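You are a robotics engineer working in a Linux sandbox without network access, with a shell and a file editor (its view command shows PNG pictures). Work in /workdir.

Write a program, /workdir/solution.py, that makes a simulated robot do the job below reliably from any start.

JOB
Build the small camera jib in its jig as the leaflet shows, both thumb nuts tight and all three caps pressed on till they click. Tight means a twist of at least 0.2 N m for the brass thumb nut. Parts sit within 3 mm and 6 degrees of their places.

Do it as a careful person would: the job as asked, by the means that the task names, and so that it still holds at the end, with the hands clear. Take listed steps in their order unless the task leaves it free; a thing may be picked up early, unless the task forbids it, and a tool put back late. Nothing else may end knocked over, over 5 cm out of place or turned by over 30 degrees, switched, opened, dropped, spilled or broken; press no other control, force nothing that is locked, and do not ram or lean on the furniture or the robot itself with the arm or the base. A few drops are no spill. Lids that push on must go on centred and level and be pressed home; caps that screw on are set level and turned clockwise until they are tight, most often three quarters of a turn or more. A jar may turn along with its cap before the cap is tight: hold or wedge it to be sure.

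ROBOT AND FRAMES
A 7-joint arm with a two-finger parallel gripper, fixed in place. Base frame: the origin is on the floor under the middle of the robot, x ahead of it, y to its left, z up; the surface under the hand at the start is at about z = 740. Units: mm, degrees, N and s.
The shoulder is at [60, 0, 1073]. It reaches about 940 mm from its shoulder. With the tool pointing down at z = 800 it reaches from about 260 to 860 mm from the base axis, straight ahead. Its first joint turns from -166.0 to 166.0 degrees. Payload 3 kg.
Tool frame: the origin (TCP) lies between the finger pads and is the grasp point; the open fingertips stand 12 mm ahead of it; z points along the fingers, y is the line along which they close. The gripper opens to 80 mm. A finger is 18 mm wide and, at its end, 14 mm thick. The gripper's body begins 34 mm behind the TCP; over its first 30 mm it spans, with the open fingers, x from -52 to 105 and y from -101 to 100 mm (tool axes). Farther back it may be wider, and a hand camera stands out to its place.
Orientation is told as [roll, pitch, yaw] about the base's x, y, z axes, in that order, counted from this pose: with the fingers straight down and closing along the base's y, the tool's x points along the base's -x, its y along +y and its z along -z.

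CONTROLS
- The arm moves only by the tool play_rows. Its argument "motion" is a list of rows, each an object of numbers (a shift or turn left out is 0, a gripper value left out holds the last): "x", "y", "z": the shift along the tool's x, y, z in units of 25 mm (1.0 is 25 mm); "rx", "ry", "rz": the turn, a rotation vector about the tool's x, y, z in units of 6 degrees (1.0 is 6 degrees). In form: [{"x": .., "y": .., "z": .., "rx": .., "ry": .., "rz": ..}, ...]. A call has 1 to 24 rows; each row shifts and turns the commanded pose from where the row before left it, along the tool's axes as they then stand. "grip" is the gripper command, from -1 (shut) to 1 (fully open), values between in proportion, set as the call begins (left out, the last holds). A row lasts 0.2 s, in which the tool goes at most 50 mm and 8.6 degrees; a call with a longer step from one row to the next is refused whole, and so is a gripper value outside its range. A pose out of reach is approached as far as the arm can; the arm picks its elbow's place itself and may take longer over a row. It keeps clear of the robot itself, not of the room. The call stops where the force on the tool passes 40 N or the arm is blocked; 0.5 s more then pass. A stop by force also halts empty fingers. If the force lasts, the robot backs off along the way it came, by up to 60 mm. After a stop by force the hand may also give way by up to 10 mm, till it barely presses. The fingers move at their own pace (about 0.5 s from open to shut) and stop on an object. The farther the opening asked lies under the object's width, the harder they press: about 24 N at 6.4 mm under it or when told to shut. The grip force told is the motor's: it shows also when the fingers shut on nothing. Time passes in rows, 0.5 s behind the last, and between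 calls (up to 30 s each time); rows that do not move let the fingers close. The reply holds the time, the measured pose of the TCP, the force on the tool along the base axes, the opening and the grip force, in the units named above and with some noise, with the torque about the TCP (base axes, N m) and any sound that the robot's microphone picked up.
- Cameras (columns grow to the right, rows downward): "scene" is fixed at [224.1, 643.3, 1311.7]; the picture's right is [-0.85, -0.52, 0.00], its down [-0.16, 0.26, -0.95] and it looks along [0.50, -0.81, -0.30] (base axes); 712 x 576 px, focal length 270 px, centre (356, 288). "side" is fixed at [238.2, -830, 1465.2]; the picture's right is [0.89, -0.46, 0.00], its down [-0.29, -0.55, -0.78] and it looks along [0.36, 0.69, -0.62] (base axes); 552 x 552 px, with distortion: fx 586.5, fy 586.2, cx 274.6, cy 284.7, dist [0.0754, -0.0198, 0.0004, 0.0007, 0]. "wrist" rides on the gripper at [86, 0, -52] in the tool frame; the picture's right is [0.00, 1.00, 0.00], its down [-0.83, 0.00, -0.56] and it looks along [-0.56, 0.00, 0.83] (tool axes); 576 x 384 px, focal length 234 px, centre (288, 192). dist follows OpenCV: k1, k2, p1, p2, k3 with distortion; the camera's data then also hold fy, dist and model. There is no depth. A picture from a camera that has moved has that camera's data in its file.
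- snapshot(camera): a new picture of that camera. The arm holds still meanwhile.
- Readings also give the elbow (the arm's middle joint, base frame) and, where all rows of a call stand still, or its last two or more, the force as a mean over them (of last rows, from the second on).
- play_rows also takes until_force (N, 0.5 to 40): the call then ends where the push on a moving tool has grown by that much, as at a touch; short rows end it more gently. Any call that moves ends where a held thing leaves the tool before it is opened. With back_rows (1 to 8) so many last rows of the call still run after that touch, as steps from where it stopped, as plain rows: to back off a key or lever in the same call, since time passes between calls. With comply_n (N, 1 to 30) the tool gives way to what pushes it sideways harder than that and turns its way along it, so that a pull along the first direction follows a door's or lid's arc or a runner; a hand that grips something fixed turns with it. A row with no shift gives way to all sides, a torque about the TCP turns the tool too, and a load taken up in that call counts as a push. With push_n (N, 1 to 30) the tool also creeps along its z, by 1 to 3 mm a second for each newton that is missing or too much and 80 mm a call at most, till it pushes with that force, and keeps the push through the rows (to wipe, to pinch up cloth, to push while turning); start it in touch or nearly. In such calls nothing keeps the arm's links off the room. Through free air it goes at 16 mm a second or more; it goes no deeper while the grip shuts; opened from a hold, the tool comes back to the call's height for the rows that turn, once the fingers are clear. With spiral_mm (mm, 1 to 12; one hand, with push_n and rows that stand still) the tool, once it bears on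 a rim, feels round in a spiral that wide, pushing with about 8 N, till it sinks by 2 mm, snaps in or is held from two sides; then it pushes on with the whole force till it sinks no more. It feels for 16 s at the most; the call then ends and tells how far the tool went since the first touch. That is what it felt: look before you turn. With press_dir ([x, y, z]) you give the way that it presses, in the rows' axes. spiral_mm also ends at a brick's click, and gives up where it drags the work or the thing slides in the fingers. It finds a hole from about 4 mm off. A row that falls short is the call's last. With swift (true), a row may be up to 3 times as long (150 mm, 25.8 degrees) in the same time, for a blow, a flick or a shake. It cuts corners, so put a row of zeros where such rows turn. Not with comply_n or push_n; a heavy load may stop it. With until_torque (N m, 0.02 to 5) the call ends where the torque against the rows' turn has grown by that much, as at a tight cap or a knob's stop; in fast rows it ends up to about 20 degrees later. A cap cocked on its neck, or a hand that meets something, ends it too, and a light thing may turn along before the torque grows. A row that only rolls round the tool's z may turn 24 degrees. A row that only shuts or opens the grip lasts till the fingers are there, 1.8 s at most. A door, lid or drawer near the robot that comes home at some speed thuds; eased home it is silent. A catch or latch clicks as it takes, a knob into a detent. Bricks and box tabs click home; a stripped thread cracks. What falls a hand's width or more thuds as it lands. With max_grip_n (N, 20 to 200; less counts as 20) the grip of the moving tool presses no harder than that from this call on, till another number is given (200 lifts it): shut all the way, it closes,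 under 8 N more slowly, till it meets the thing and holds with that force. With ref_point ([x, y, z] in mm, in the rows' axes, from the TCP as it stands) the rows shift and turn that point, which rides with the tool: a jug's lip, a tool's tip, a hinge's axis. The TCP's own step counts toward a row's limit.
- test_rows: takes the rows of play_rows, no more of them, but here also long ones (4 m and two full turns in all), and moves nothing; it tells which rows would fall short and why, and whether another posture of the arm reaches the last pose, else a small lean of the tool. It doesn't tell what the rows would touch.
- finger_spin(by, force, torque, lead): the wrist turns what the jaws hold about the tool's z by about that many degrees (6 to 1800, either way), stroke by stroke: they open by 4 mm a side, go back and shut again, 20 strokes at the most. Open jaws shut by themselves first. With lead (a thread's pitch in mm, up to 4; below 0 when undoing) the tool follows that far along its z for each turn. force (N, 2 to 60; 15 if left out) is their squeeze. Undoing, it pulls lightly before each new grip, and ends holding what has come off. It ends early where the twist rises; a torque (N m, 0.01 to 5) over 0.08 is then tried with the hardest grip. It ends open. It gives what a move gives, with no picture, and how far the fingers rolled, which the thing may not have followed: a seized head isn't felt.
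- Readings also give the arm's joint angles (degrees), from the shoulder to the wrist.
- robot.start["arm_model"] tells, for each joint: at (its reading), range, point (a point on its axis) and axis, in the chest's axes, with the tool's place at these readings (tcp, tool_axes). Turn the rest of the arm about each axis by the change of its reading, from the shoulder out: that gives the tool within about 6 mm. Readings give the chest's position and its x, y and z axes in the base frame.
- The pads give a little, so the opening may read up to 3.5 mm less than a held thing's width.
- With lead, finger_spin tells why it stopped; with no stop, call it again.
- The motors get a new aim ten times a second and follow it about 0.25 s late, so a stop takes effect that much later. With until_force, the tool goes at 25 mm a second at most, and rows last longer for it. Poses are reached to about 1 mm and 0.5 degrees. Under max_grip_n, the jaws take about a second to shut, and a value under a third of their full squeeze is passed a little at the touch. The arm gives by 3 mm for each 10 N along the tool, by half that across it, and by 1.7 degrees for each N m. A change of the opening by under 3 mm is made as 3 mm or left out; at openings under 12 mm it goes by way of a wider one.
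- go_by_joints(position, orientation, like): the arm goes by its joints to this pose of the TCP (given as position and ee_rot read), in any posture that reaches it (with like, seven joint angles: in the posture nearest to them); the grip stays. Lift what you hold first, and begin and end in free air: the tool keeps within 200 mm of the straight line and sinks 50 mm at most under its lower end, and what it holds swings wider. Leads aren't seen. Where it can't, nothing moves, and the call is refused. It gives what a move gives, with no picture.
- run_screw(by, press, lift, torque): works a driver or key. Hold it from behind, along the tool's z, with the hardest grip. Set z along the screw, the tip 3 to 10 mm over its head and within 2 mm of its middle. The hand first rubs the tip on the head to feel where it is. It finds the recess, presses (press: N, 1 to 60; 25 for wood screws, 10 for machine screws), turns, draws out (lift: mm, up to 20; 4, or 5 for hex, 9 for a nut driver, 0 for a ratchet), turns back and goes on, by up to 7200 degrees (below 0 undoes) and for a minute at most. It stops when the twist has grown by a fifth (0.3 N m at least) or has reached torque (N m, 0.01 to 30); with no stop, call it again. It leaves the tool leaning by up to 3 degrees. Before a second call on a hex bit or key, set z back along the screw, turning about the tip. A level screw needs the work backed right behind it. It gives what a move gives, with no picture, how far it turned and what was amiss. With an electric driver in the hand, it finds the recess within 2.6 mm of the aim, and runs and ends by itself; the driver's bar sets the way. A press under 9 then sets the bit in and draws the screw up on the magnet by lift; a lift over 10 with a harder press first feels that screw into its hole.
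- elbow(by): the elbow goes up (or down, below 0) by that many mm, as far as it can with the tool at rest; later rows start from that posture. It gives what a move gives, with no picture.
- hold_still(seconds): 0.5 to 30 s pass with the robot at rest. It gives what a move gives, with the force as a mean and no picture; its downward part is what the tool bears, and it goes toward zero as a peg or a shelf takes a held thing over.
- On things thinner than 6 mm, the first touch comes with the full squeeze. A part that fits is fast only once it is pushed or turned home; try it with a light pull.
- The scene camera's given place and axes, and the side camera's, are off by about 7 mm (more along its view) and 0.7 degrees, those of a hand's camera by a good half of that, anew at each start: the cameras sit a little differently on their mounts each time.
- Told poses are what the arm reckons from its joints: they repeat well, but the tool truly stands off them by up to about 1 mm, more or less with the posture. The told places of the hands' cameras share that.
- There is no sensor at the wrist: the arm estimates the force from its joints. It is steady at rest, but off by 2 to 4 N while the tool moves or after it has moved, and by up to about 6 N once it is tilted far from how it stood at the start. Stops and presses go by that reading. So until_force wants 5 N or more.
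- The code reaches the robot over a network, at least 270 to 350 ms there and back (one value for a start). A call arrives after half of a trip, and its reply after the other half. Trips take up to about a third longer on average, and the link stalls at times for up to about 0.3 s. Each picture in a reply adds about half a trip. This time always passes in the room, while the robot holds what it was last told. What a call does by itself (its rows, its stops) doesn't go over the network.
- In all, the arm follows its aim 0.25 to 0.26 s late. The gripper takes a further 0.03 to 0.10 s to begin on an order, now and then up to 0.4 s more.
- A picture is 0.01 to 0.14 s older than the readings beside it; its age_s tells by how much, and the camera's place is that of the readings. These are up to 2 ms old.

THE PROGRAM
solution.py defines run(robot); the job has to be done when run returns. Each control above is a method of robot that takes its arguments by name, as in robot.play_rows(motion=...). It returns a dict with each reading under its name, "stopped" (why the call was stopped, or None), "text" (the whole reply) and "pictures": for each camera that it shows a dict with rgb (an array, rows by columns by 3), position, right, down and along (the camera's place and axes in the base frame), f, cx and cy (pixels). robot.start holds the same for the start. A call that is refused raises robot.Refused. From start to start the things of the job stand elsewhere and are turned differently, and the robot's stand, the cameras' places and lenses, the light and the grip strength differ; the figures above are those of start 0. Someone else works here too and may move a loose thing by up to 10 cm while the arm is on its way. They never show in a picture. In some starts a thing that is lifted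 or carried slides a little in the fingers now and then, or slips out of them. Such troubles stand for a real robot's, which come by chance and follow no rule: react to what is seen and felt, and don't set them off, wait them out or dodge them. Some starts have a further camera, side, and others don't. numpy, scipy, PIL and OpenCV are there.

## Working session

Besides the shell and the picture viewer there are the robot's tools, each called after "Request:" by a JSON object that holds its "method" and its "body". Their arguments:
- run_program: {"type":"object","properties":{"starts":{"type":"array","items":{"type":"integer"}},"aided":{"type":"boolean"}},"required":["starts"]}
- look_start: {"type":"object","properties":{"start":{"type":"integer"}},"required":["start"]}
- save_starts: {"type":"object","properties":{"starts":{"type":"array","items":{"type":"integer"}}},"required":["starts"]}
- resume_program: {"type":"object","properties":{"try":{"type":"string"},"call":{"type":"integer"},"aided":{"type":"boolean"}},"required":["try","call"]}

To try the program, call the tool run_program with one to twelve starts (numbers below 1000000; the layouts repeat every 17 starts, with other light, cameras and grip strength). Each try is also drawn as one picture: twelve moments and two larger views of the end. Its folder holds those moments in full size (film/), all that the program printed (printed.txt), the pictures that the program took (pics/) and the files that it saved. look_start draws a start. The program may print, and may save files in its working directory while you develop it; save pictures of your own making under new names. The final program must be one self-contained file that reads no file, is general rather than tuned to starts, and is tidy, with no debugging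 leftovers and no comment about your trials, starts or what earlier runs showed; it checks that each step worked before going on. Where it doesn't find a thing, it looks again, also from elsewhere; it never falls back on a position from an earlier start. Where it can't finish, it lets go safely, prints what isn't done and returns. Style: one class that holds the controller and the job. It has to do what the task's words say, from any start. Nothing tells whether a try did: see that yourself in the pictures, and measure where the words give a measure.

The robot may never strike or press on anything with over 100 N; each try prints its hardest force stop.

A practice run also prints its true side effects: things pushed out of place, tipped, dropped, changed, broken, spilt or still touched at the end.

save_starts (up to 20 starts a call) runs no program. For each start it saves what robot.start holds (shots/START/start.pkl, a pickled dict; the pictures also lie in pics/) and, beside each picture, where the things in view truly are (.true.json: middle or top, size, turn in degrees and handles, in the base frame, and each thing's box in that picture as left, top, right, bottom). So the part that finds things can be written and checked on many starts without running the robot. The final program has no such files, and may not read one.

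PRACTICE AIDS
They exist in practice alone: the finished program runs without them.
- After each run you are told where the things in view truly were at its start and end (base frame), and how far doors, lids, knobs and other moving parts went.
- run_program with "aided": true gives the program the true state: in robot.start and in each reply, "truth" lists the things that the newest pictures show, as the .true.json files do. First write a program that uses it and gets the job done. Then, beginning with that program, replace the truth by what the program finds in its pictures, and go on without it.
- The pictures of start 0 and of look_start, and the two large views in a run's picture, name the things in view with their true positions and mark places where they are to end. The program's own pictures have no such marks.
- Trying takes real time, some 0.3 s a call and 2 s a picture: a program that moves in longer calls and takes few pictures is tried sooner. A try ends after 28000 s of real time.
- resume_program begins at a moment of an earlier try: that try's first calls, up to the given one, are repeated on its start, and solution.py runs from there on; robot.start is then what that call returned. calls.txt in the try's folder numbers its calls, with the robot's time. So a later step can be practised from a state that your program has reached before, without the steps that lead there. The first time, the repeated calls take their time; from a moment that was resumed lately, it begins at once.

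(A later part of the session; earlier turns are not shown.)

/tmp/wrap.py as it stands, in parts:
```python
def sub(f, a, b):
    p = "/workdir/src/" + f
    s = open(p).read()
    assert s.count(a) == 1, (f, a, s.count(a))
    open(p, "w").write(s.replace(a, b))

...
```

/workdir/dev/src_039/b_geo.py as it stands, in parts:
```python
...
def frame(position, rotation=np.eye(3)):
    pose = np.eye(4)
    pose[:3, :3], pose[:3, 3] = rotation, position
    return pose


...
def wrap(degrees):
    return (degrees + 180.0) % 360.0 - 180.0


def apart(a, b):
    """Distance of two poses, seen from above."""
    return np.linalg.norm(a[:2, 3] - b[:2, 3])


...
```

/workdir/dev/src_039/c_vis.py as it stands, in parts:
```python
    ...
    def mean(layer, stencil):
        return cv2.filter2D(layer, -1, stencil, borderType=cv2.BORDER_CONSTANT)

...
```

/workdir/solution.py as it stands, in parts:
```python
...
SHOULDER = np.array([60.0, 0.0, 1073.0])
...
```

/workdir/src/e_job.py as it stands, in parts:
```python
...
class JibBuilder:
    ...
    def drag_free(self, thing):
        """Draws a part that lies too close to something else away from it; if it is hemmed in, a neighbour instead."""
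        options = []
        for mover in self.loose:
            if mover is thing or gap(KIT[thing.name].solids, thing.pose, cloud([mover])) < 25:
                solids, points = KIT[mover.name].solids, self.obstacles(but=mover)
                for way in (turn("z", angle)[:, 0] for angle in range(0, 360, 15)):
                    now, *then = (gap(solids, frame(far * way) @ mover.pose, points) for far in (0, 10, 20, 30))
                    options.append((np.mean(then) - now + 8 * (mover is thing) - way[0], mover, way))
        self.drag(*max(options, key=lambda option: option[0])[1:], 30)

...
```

```bash
cd /workdir; for s in 210 208; do echo == $s; awk '/ map /{f=1} f' runs/041_start$s/log.txt | cut -c1-210 | grep -n "pin cap\|drag\|STOP\|TROUBLE\|TEXT"; done; awk '/ map /{f=1} f' runs/041_start210/log.txt | cut -c1-200 | head -30
```

```text
== 210
5:[35]   seen pin cap [ 794.98 -464.89  740.  ] 0.0 0.83 was [ 794.22 -464.29  740.  ]
6:[35]   drag pin cap [ 0.26 -0.97  0.  ] 30 147.6 False
11:[40]     > until_force=6 [793.5, -465.3, 769.0] [-0.2, 36.1, 147.6] F [0.3, -1.1, 0.6] T [0.19, 0.06, -0.06] w 0.0 20.1 STOP row 3: force 
13:[41] TEXT "time_s: 99.9\nposition: [802.3, -484.6, 768.7]\nee_rot: [0.0, 36.1, 147.9]\nft_force: [-3.0, 4.2, 7.9]\ntorque: [-0.14, -0.03, -0.18]\ngrip_width: 0.0\ngrip_force: 20.5\njoint angles: [-37.3, 91.3, 1
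18:[46]   seen pin cap [ 804.67 -482.77  740.  ] -0.0 0.79 was [ 801.45 -489.04  740.  ]
19:[46]   drag pin cap [ 0.26 -0.97  0.  ] 30 146.96 False
24:[51]     > until_force=6 [801.5, -482.5, 768.6] [0.1, 45.3, 147.0] F [-0.1, 0.7, 0.7] T [0.07, 0.0, -0.12] w 0.0 19.0 STOP row 3: force 
26:[52] TEXT "time_s: 128.9\nposition: [806.2, -489.2, 768.4]\nee_rot: [0.0, 45.3, 147.0]\nft_force: [-0.5, 0.8, 4.3]\ntorque: [-0.05, -0.14, -0.13]\ngrip_width: 0.0\ngrip_force: 18.3\njoint angles: [-39.8, 94.4, 
34:[63]   study pin cap [ 808.1  -487.85  747.25] slant 0.0 up [-0. -0.  1.] score 0.85 TRUE ([810.0, -489.0, 747.0], 0, -90.0)
37:[66]   seen pin cap [ 807.82 -487.23  740.  ] 0.0 0.82 was [ 808.1  -487.85  740.  ]
38:[66] TROUBLE the place is out of reach
43:[71]   seen pin cap [ 807.89 -487.17  740.  ] 0.0 0.88 was [ 807.82 -487.23  740.  ]
44:[71] TROUBLE the place is out of reach
59:[85]     > until_force=7 [578.2, 30.1, 758.8] [0.2, -12.1, 30.2] F [0.4, 0.3, 1.2] T [0.09, 0.17, 0.08] w 25.1 26.5 STOP row 7: force 
75:[100]     > until_force=7 [577.6, 30.1, 757.1] [0.2, 0.3, -0.3] F [-0.3, -0.2, 0.7] T [0.09, -0.02, -0.01] w 25.1 26.0 STOP row 7: force 
== 208
14:[43]     > until_force=7 [427.9, -407.3, 775.6] [0.0, -18.0, -0.2] F [-2.1, 0.2, 1.0] T [-0.01, 0.02, 0.07] w 57.4 37.2 STOP row 7: force 
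28:[56]     >  [468.3, -391.2, 817.7] [0.0, -0.2, -0.3] F [-1.4, 1.4, -1.7] T [-0.28, -0.12, -0.06] w 0.0 21.7 STOP row 4: the held thing left the tool 
29:[56] TROUBLE the camera bracket slipped out of the fingers
44:[70]     > until_force=7 [468.2, -391.2, 760.2] [-0.1, -0.1, 0.1] F [-2.3, 0.0, 0.7] T [0.14, -0.34, 0.02] w 24.4 36.9 STOP row 7: force 
49:[75]   seen pin cap [ 678.89 -558.94  740.  ] 0.0 0.88 was [ 677.82 -558.59  740.  ]
50:[75]   pick pin cap 0 3.5 lean 18 yaw -45.0 open 36 early 0 left None cost 12.24
59:[84]     > until_force=7 [539.5, -391.8, 771.3] [-0.1, -17.8, -44.7] F [-1.4, 0.5, 0.6] T [0.11, -0.06, -0.04] w 19.1 37.3 STOP row 4: force 
65:[91]   seen pin cap [ 550.73 -394.57  740.  ] -0.0 0.48 was [ 539.34 -391.31  740.  ]
69:[96]   seen pin cap [ 441.58 -395.63  740.  ] 0.0 0.37 was [ 550.73 -394.57  740.  ]
73:[101]   seen pin cap [ 553.2  -395.84  740.  ] 0.0 0.58 was [ 441.58 -395.63  740.  ]
76:[104]   seen pin cap [ 554.16 -395.52  740.  ] -0.0 0.38 was [ 553.2  -395.84  740.  ]
77:[104]   pick pin cap 0 3.5 lean 3 yaw -15.0 open 36 early 0 left None cost 6.19
88:[118]   study pin cap [ 551.22 -396.51  750.  ] slant 90.0 up [ 1.   -0.02  0.  ] score 0.87 TRUE ([553.0, -396.0, 750.0], 90, -90.0)
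89:[118]   pick pin cap 0 3.5 lean 26.0 yaw -1.06 open 36 early None left None cost 24.4
99:[128]     > until_force=7 [478.4, -402.6, 768.7] [-0.2, -25.9, -0.1] F [-1.8, 1.3, 1.2] T [0.14, -0.05, 0.08] w 18.8 36.8 STOP row 5: force 
107:[139]   study pin cap [ 481.44 -403.91  760.96] slant 1.51 up [ 0.02 -0.02  1.  ] score 0.74 TRUE ([482.0, -403.0, 761.0], 0, -30.0)
108:[139]   pick pin cap 0 3.5 lean 1.51 yaw -37.93 open 36 early None left None cost 3.15
113:[144]     > until_force=10 [481.2, -403.6, 766.0] [0.0, 0.0, -38.0] F [-1.4, 2.0, -0.3] T [-0.12, -0.11, -0.15] w 35.7 0.1 STOP row 5: force 
120:[154]   study pin cap [ 481.48 -403.55  761.1 ] slant 1.08 up [ 0.02 -0.01  1.  ] score 0.74 TRUE ([482.0, -403.0, 761.0], 0, -30.0)
121:[154]   pick pin cap 0 3.5 lean 0.94 yaw 7.06 open 36 early None left None cost 3.36
131:[164]     > until_force=7 [540.2, -401.2, 766.1] [-0.2, -1.0, 0.3] F [-2.8, -1.7, 1.4] T [0.41, -0.24, 0.0] w 19.1 37.1 STOP row 4: force 
139:[175]   study pin cap [ 574.51 -417.47  747.25] slant 180.0 up [ 0. -0. -1.] score 0.9 TRUE ([575.0, -417.0, 747.0], 180, -173.0)
140:[175]   pick pin cap 0 3.5 lean -52.0 yaw 124.57 open 36 early None left None cost 68.6
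148:[183]     >  [539.5, -403.5, 798.1] [-1.2, 52.6, -90.7] F [-2.0, 0.2, 0.8] T [-0.07, 0.07, -0.43] w 18.8 36.8 STOP row 1: the force on the tool passed its limit at 40 N (the readings are from after the stop) 
149:[183] TROUBLE the arm was stopped on its way (stopped in row 1: the force on the tool passed its limit at 40 N (the readings are from after the stop); the commanded pose is now the measured one)
153:[187]     > until_force=7 [574.6, -418.0, 756.9] [0.1, -24.1, 124.7] F [-2.2, 0.5, 1.2] T [0.11, -0.38, -0.19] w 18.8 37.1 STOP row 8: force 
162:[199]   study pin cap [ 573.5  -417.36  747.25] slant 180.0 up [ 0. -0. -1.] score 0.88 TRUE ([575.0, -417.0, 747.0], 180, -175.0)
163:[199]   pick pin cap 0 3.5 lean -52.0 yaw 126.36 open 36 early None left None cost 68.6
171:[207]     >  [541.0, -404.7, 795.7] [-0.7, 51.4, -90.4] F [-2.4, -1.0, 1.7] T [-0.1, 0.1, -0.46] w 19.1 37.1 STOP row 1: the force on the tool passed its limit at 40 N (the readings are from after the stop) 
172:[207] TROUBLE the arm was stopped on its way (stopped in row 1: the force on the tool passed its limit at 40 N (the readings are from after the stop); the commanded pose is now the measured one)
176:[211]     > until_force=7 [574.0, -416.3, 757.0] [-0.2, -24.2, 126.4] F [-2.7, 0.4, 0.5] T [0.05, -0.2, -0.19] w 19.1 36.7 STOP row 7: force 
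[31] map boom 539,-154,740 -76 s0.69; levelling bar 649,-107,740 86 s0.69; mast bracket 740,158,740 12 s0.67; camera bracket 729,-385,740 -6 s0.59; large counterweight 532,119,740 0 s0.84; small count
[32]     > grip=1 [741.8, -122.3, 910.0] [-0.1, -0.1, 164.8] F [-0.9, 0.7, 1.3] T [-0.06, -0.13, -0.08] w 79.9 0.1  
[33]     >  [765.0, -410.9, 910.2] [0.2, -21.6, -10.6] F [0.0, 0.0, -0.1] T [0.02, 0.07, -0.07] w 79.9 0.2  
[34]     >  [767.0, -447.7, 816.1] [-0.3, -23.9, -32.0] F [-0.1, -0.1, -0.7] T [0.01, 0.06, -0.12] w 79.9 0.0  
[35]   seen pin cap [ 794.98 -464.89  740.  ] 0.0 0.83 was [ 794.22 -464.29  740.  ]
[35]   drag pin cap [ 0.26 -0.97  0.  ] 30 147.6 False
[36]     >  [744.5, -433.1, 831.1] [0.3, 19.8, 99.7] F [-0.7, -0.9, -1.6] T [0.05, 0.0, -0.02] w 79.9 0.0  
[37]     >  [792.2, -465.4, 800.0] [-0.1, 36.1, 147.1] F [0.5, -0.3, -1.0] T [0.06, -0.03, -0.18] w 79.9 0.1  
[38]     > grip=-1 [792.3, -465.9, 799.5] [-0.1, 36.2, 147.1] F [-0.7, -0.2, -0.8] T [0.12, -0.12, -0.13] w 0.0 20.3  
[39]     >  [792.9, -465.3, 778.9] [-0.1, 36.2, 147.7] F [-0.1, -0.9, 0.4] T [0.22, 0.11, 0.04] w 0.0 20.5  
[40]     > until_force=6 [793.5, -465.3, 769.0] [-0.2, 36.1, 147.6] F [0.3, -1.1, 0.6] T [0.19, 0.06, -0.06] w 0.0 20.1 STOP row 3: force 
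[41]     > push_n=12 [802.3, -484.6, 768.7] [0.0, 36.1, 147.9] F [-3.0, 4.2, 7.9] T [-0.14, -0.03, -0.18] w 0.0 20.5  ('EXTRA', {'out of reach, approached as far as the arm can': 'row 6 (row 6: the ar
[41] TEXT "time_s: 99.9\nposition: [802.3, -484.6, 768.7]\nee_rot: [0.0, 36.1, 147.9]\nft_force: [-3.0, 4.2, 7.9]\ntorque: [-0.14, -0.03, -0.18]\ngrip_width: 0.0\ngrip_force: 20.5\njoint angles: [-37.
[42]     >  [801.8, -484.6, 802.0] [0.0, 35.7, 147.7] F [0.2, 0.5, -1.0] T [-0.06, 0.02, -0.27] w 0.0 20.1  
[43]     > grip=1 [801.9, -484.5, 802.1] [-0.1, 35.7, 147.7] F [0.2, 0.5, -1.1] T [-0.05, 0.01, -0.28] w 79.9 0.0  
[44]     >  [700.2, -420.4, 815.5] [-0.2, -5.8, 22.1] F [-0.2, -0.5, 0.0] T [0.19, 0.07, -0.04] w 79.9 0.0  
[45]     >  [775.1, -471.4, 815.9] [0.1, -23.8, -33.4] F [0.8, -0.2, -0.6] T [0.08, 0.13, -0.13] w 79.9 0.1  
[46]   seen pin cap [ 804.67 -482.77  740.  ] -0.0 0.79 was [ 801.45 -489.04  740.  ]
[46]   drag pin cap [ 0.26 -0.97  0.  ] 30 146.96 False
[47]     >  [711.1, -424.7, 815.4] [0.2, 29.4, 105.6] F [-0.6, -0.8, -0.6] T [0.12, -0.02, -0.02] w 79.9 0.0  
[48]     >  [800.5, -482.3, 800.3] [-0.2, 45.0, 146.8] F [0.2, -0.2, -1.3] T [-0.04, -0.01, -0.18] w 79.9 0.0  
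[49]     > grip=-1 [800.3, -482.1, 799.6] [-0.2, 45.0, 146.8] F [0.8, -0.3, -1.4] T [-0.01, -0.02, -0.26] w 0.0 19.3  
[50]     >  [800.4, -482.0, 779.4] [-0.2, 45.0, 146.7] F [0.0, 0.7, -0.6] T [0.03, -0.05, -0.24] w 0.0 19.4  
[51]     > until_force=6 [801.5, -482.5, 768.6] [0.1, 45.3, 147.0] F [-0.1, 0.7, 0.7] T [0.07, 0.0, -0.12] w 0.0 19.0 STOP row 3: force 
[52]     > push_n=12 [806.2, -489.2, 768.4] [0.0, 45.3, 147.0] F [-0.5, 0.8, 4.3] T [-0.05, -0.14, -0.13] w 0.0 18.3  ('EXTRA', {'out of reach, approached as far as the arm can': 'row 2 (row 2: the ar
[52] TEXT "time_s: 128.9\nposition: [806.2, -489.2, 768.4]\nee_rot: [0.0, 45.3, 147.0]\nft_force: [-0.5, 0.8, 4.3]\ntorque: [-0.05, -0.14, -0.13]\ngrip_width: 0.0\ngrip_force: 18.3\njoint angles: [-39
[53]     >  [805.6, -488.3, 804.9] [0.0, 45.1, 146.8] F [0.3, 0.2, -2.4] T [-0.03, -0.12, -0.21] w 0.0 19.3  
[54]     > grip=1 [805.5, -488.3, 804.7] [0.0, 45.0, 146.8] F [0.5, 0.8, -2.6] T [-0.07, -0.1, -0.23] w 79.9 0.1  
[55]     >  [702.2, -414.3, 836.4] [-0.2, 4.7, 29.2] F [0.4, -0.3, 0.3] T [0.07, 0.09, 0.0] w 79.9 0.0  
[56]     >  [772.3, -453.3, 836.9] [-0.1, -23.8, -54.1] F [-1.9, 1.3, -1.2] T [-0.1, -0.2, -0.08] w 79.9 0.1  
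```

```bash
cd /workdir; python3 - <<'E'
exec(open('/tmp/wrap.py').read().split('sub("b_geo.py"')[0])
sub("e_job.py",'''                    options.append((np.mean(then) - now + 8 * (mover is thing) - way[0], mover, way))''','''                    too_far = max(0, apart(frame(30 * way) @ mover.pose, frame(SHOULDER)) - 820)
                    options.append((np.mean(then) - now + 8 * (mover is thing) - too_far, mover, way))''')
E
dev/final.sh; python3 /tmp/lint.py solution.py; awk 'length>120' solution.py | head; grep -n "DEV\|#dev" solution.py; python3 -c "import solution"; cat src/c_vis.py | sed -n 1,250p
```

```text
unused globals set()
unused record fields set()


# ---------------------------------------------------------------- seeing

def hues(rgb):
    """Two colour measures: tint hardly changes from sun to shade, warmth does."""
    log = np.log(rgb + 8.0)
    red, blue = log[..., 0] - log[..., 1], log[..., 2] - log[..., 1]
    return 0.86 * red + 0.51 * blue, 0.51 * red - 0.86 * blue


def ramp(value, zero, one):
    return np.clip((value - zero) / (one - zero), 0, 1).astype(np.float32)


def table_hue(views):
    """Tint and warmth of the green table top where the sun is on it."""
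    tint = np.concatenate([view.tint[::3, ::3].ravel() for view in views])
    warmth = np.concatenate([view.warmth[::3, ::3].ravel() for view in views])
    green = (tint < -0.07) & (tint > -0.3) & (np.abs(warmth) < 0.35)
    return float(np.median(tint[green])), float(np.percentile(warmth[green], 80))


def likeness(view, colour, table):
    """How much each pixel looks like the colour, from 0 to 1. Glare washes colours out and is judged apart."""
    tint, warmth = view.tint - table[0], view.warmth - table[1]
    red, green, blue = np.moveaxis(view.soft, 2, 0)
    glare = 0.0
    if colour == "grey":
        match = ramp(tint, 0.05, 0.11) * ramp(warmth, 0.14, 0.06) * ramp(warmth, -0.6, -0.45) * ramp(tint, 0.5, 0.4)
        glare = ramp(red, 244, 251) * ramp(blue, 205, 220)
    elif colour == "wood":
        match = ramp(tint, 0.03, 0.07) * ramp(warmth, -0.04, 0.03) * ramp(warmth, 0.7, 0.55)
        glare = ramp(red, 244, 251) * ramp(red - blue, 8, 18)
    elif colour == "orange":
        match = ramp(tint, 0.08, 0.14) * ramp(warmth, 0.18, 0.28) * ramp(warmth - tint, -0.1, 0.0)
        glare = ramp(red, 244, 251) * ramp(green - blue, 25, 40)
    elif colour == "yellow":
        match = ramp(warmth, 0.06, 0.15) * ramp(tint - 0.1 * warmth, 0.09, 0.04)
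        depth = green - blue + 16 * ramp(green, 246, 251) - 60 * max(table[1] - 0.07, 0)
        glare = ramp(green, 225, 238) * ramp(red - green, -7, -3) * ramp(depth, 20, 36)
    elif colour == "red":
        match = ramp(tint, 0.24, 0.34) * ramp(tint - warmth, 0.0, 0.1) * ramp(warmth, -0.1, 0.0)
    elif colour == "blue":
        match = ramp(warmth, -0.33, -0.45)
    else:
        match = ramp(tint, 0.1, 0.05) * ramp(warmth, 0.12, 0.06) * ramp(warmth, -0.5, -0.4)
    return np.maximum(match, glare)


def stands_out(view, colour, table):
    """Like likeness, but without the pale orange that the jig's wood can have too."""
    deep = ramp(view.tint + view.warmth - sum(table), 0.46, 0.58) if colour == "orange" else 1
    return likeness(view, colour, table) * deep


def make_view(picture, tool, opening, mount):
    """A wrist picture; mount is how the camera truly sits on its told pose."""
    axes = np.array([picture["right"], picture["down"], picture["along"]], float).T
    told = frame(picture["position"], Rotation.from_matrix(axes).as_matrix())
    rgb = np.asarray(picture["rgb"], np.float32)
    soft = cv2.GaussianBlur(rgb, (0, 0), 0.9)
    tint, warmth = hues(soft)
    view = Record(told=told, pose=told @ mount, f=picture["f"], rgb=rgb, soft=soft, tint=tint, warmth=warmth,
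                  centre=np.array([picture["cx"], picture["cy"]]) - 0.5)
    fingers = covered(view, [carry(tool, corners(box)) for box in finger_boxes(opening)])
    spare = 25 if np.allclose(mount, np.eye(4)) else 7
    view.clear = 1 - cv2.dilate(fingers, np.ones((spare, spare), np.uint8))
    return view


def project(view, points):
    """Pixels of the points, and the points in the camera's frame."""
    local = carry(inverse(view.pose), points)
    return view.centre + view.f * local[..., :2] / np.maximum(local[..., 2:], 1.0), local


def covered(view, clouds):
    """Mask of the pixels that the hulls of the point clouds cover."""
    mask = np.zeros(view.rgb.shape[:2], np.uint8)
    for cloud in clouds:
        pixels, local = project(view, cloud)
        pixels = pixels[local[:, 2] > 20]
        if len(pixels) > 2:
            cv2.fillConvexPoly(mask, cv2.convexHull(pixels.round().astype(np.int32)), 1)
    return mask


def sample(image, pixels):
    return cv2.remap(image, pixels.astype(np.float32), None, cv2.INTER_LINEAR)


def in_the_way(known, colour, height):
    """Hulls of the known things that have the colour or reach above the height; the leaflet's is made wider."""
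    hulls = [(thing.name, carry(thing.pose, hull * (1, 1.08 if thing.name == "leaflet" else 1, 1)))
             for thing in known for hull in HULLS[thing.name]]
    return [hull for name, hull in hulls
            if name == "leaflet" or KIT[name].colour == colour or hull[:, 2].max() > height]


def plan_view(views, colour, table, grid, known, judge):
    """Evidence on a level grid: for the colour, for bare table, and for the place being seen."""
    total = np.zeros(grid.shape[:2] + (3,), np.float32)
    seen = np.zeros(grid.shape[:2], np.float32)
    hulls = in_the_way(known, colour, grid[0, 0, 2] - 4)
    for view in views:
        free = view.clear * (1 - covered(view, hulls))
        layers = np.dstack([judge(view, colour, table), likeness(view, "table", table), np.ones_like(view.tint)])
        pixels, local = project(view, grid)
        found = sample(layers * free[..., None], pixels) * (local[..., 2:] > 30)
        total += found * (250 / np.linalg.norm(local, axis=2, keepdims=True)) ** 6
        seen = np.maximum(seen, found[..., 2])
    total /= total[..., 2:] + 1e-9
    return total[..., 0], total[..., 1], seen.astype(np.float32)


def stencils(name, rotation, cell, eye):
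    """Masks of a thing's outline as eye casts it on the grid, of the band about it and of its surroundings."""
    if name == "leaflet":
        solids = [corners((-LEAFLET.half[0], LEAFLET.half[0], -LEAFLET.half[1], LEAFLET.half[1], 0, 0))]
    else:
        solids = [hull - (0, 0, KIT[name].level)
                  for hull, solid in zip(HULLS[name], KIT[name].solids) if solid[0] != "pin"]
    solids = [hull @ rotation.T for hull in solids]
    shadows = [eye[:2] + (hull[:, :2] - eye[:2]) * eye[2] / (eye[2] - hull[:, 2:]) for hull in solids]
    reach, fine = int((np.abs(np.vstack(shadows)).max() + 22) / cell), 3
    mask = np.zeros((fine * (2 * reach + 1),) * 2, np.uint8)
    for shadow in shadows:
        sixteenths = ((shadow / cell + reach) * fine + 1) * 16
        cv2.fillConvexPoly(mask, cv2.convexHull(sixteenths.astype(np.int32)), 1, shift=4)
    outside = cv2.distanceTransform(1 - mask, cv2.DIST_L2, 3) * cell / fine
    width = 16 if name in ("jig", "leaflet") else 7
    masks = [mask, (outside > 0) & (outside < width), (outside > 3) & (outside < 20)]
    if name == "leaflet":
        x, y = np.mgrid[:len(mask), :len(mask)][::-1] - len(mask) / 2
        masks[1:] = [one & (x * rotation[0, 0] + y * rotation[1, 0] < 0) for one in masks[1:]]
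    masks = [cv2.resize(one.astype(np.float32), (2 * reach + 1,) * 2, interpolation=cv2.INTER_AREA) for one in masks]
    return [one / one.sum() for one in masks]


def search(name, views, table, middle, radius, known, yaws=None, most=1):
    """Places within radius of middle (and at its height) where the thing's colour and outline show, best first."""
    shape = Record(colour="grey", level=4, round=False, half=LEAFLET.half) if name == "leaflet" else KIT[name]
    cell = 4.0 if name in ("leaflet", "jig") else 1.5 if shape.round else 2.5
    span = int((radius + max(shape.half) + 45) / cell)
    y, x = np.mgrid[-span:span + 1, -span:span + 1] * cell
    centre = np.add(middle, (0, 0, shape.level))
    grid = centre + np.dstack([x, y, 0 * x])
    eye = views[0].pose[:3, 3] - centre if len(views) == 1 else np.array([0, 0, 1e6])
    on_table = middle[2] < TABLE + 5
    colour, bare, seen = plan_view(views, shape.colour, table, grid, known, likeness if on_table else stands_out)

    def mean(layer, stencil):
        return cv2.filter2D(layer, -1, stencil, borderType=cv2.BORDER_CONSTANT)

    def rate(yaw):
        inside, band, wide = stencils(name, turn("z", yaw), cell, eye)
        fill = mean(colour * seen + 0.3 * (1 - seen), inside)
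        spill = mean(colour * seen + 0.1 * (1 - seen), band)
        setting = ramp(mean(bare * seen + 0.3 * (1 - seen), wide), 0.1, 0.3) if on_table else 1
        return (fill - spill) * setting * (np.hypot(x, y) < radius)

    step = min(6.0, np.degrees(1.1 * min(shape.half) / max(shape.half)))
    yaws = [0.0] if shape.round else np.arange(*(yaws or (-90, 90)), step)
    rates = np.array([rate(yaw) for yaw in yaws])
    best, found = rates.max(0), []
    while len(found) < most and best.max() > 0.3:
        at = np.unravel_index(best.argmax(), best.shape)
        yaw, score = yaws[rates[:, at[0], at[1]].argmax()], best[at]
        best = best * (np.hypot(x - x[at], y - y[at]) > 1.5 * max(shape.half))
        if not shape.round and len(found) == 0:
            fine = yaw + np.linspace(-0.6, 0.6, 7) * step
            finer = np.array([rate(one) for one in fine])
            index, *at = np.unravel_index(finer.argmax(), finer.shape)
            yaw, at, score = fine[index], tuple(at), finer.max()
        found.append(Record(name=name, pose=flat(*grid[at][:2], middle[2], yaw), score=float(score)))
    return found


def edge_points(view, things, others=()):
    """The things' edges that the view can show: points, pixels, normals in the picture."""
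    eye = view.pose[:3, 3]
    points, ways = [], []
    for thing in things:
        own, way = edges(thing.name, carry(inverse(thing.pose), eye))
        points.append(carry(thing.pose, own))
        ways.append(way @ thing.pose[:3, :3].T)
    points, ways = np.vstack(points), np.vstack(ways)
    pixels, local = project(view, points)
    run = project(view, points + ways)[0] - pixels
    keep = (local[:, 2] > 25) & (pixels > 4).all(1) & (pixels < np.array(view.rgb.shape[1::-1]) - 5).all(1)
    keep &= np.linalg.norm(run, axis=1) > 0.12
    keep[keep] = view.clear[pixels[keep, 1].astype(int), pixels[keep, 0].astype(int)] > 0
    for thing in [*things, *others]:
        if thing.name in KIT and keep.any():
            back = inverse(thing.pose)
            keep[keep] = ~hidden(thing.name, carry(back, points[keep]), carry(back, eye))
    run = run[keep] / np.linalg.norm(run[keep], axis=1, keepdims=True)
    return points[keep], pixels[keep], np.c_[run[:, 1], -run[:, 0]]


def edge_profiles(view, pixels, normals, reach):
    """Across each edge point, in quarter pixels: offsets, the colour's slope, and how like an edge that is."""
    offsets = np.arange(-reach - 3, reach + 3.01, 0.25)
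    across = pixels[:, None] + offsets[:, None] * normals[:, None]
    along = np.c_[-normals[:, 1], normals[:, 0]][:, None]
    colour = sum(sample(view.rgb, across + k * along) for k in (-1.2, 0, 1.2)) / 3
    slope = 4 * np.linalg.norm(gaussian_filter1d(colour, 2.8, axis=1, order=1), axis=2)
    tint, warmth = (4 * np.abs(gaussian_filter1d(hue, 4.0, axis=1, order=1)) for hue in hues(colour))
    contrast = np.maximum(slope - 1.0, 0) / (0.06 * colour.mean(2) + 2.0)
    strength = contrast / (1 + contrast) * (0.55 + 0.45 * ramp(tint / 0.035 + warmth / 0.15, 0.3, 1))
    return offsets, slope, strength


def nearest_edges(view, pixels, normals, reach):
    """Offsets to the best edge within reach of each point, and its strength (0 for none)."""
    offsets, slope, strength = edge_profiles(view, pixels, normals, reach)
    peak = (slope >= np.roll(slope, 1, 1)) & (slope > np.roll(slope, -1, 1)) & (np.abs(offsets) <= reach)
    rows, at = np.arange(len(pixels)), (peak * strength * np.exp(-(offsets / reach) ** 2)).argmax(1)
    left, top, right = slope[rows, at - 1], slope[rows, at], slope[rows, (at + 1) % len(offsets)]
    shift = np.clip(0.125 * (left - right) / np.minimum(left - 2 * top + right, -1e-6), -0.25, 0.25)
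    return offsets[at] + shift, (peak * strength)[rows, at]


def slopes(view, points, normals, pivot):
    """Pixels across the edges per mm and degree that the points move in pivot's frame."""
    local = project(view, points)[1]
    pull = np.c_[normals, -(normals * local[:, :2]).sum(1) / local[:, 2]] * (view.f / local[:, 2:])
    pull = pull @ view.pose[:3, :3].T @ pivot[:3, :3]
    return np.c_[pull, np.radians(np.cross(carry(inverse(pivot), points), pull))]


def nudge(change):
    return frame(change[:3], Rotation.from_rotvec(change[3:], degrees=True).as_matrix())


def moved(things, motion):
    return [Record(name=thing.name, pose=motion @ thing.pose) for thing in things]


def fit(view, things, pivot, spread, hunt=(0,) * 6, others=(), focus=np.inf):
    """Moves the things as one until their edges lie on the picture's.

    spread is how far they may be off along and about pivot's axes, hunt how far to try
    them out first; edges farther than focus from the pivot count less. Gives the motion
    (base frame), its six values, and the share of the edges that was found.
    """
    change = np.zeros(6)
    points, pixels, normals = edge_points(view, things, others)
    if len(points) < 12:
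```

```bash
cd /workdir; cp solution.py dev/final_042.py; md5sum solution.py
```

```text
3884b492a6168afeb56a9314db633dd8  solution.py
```

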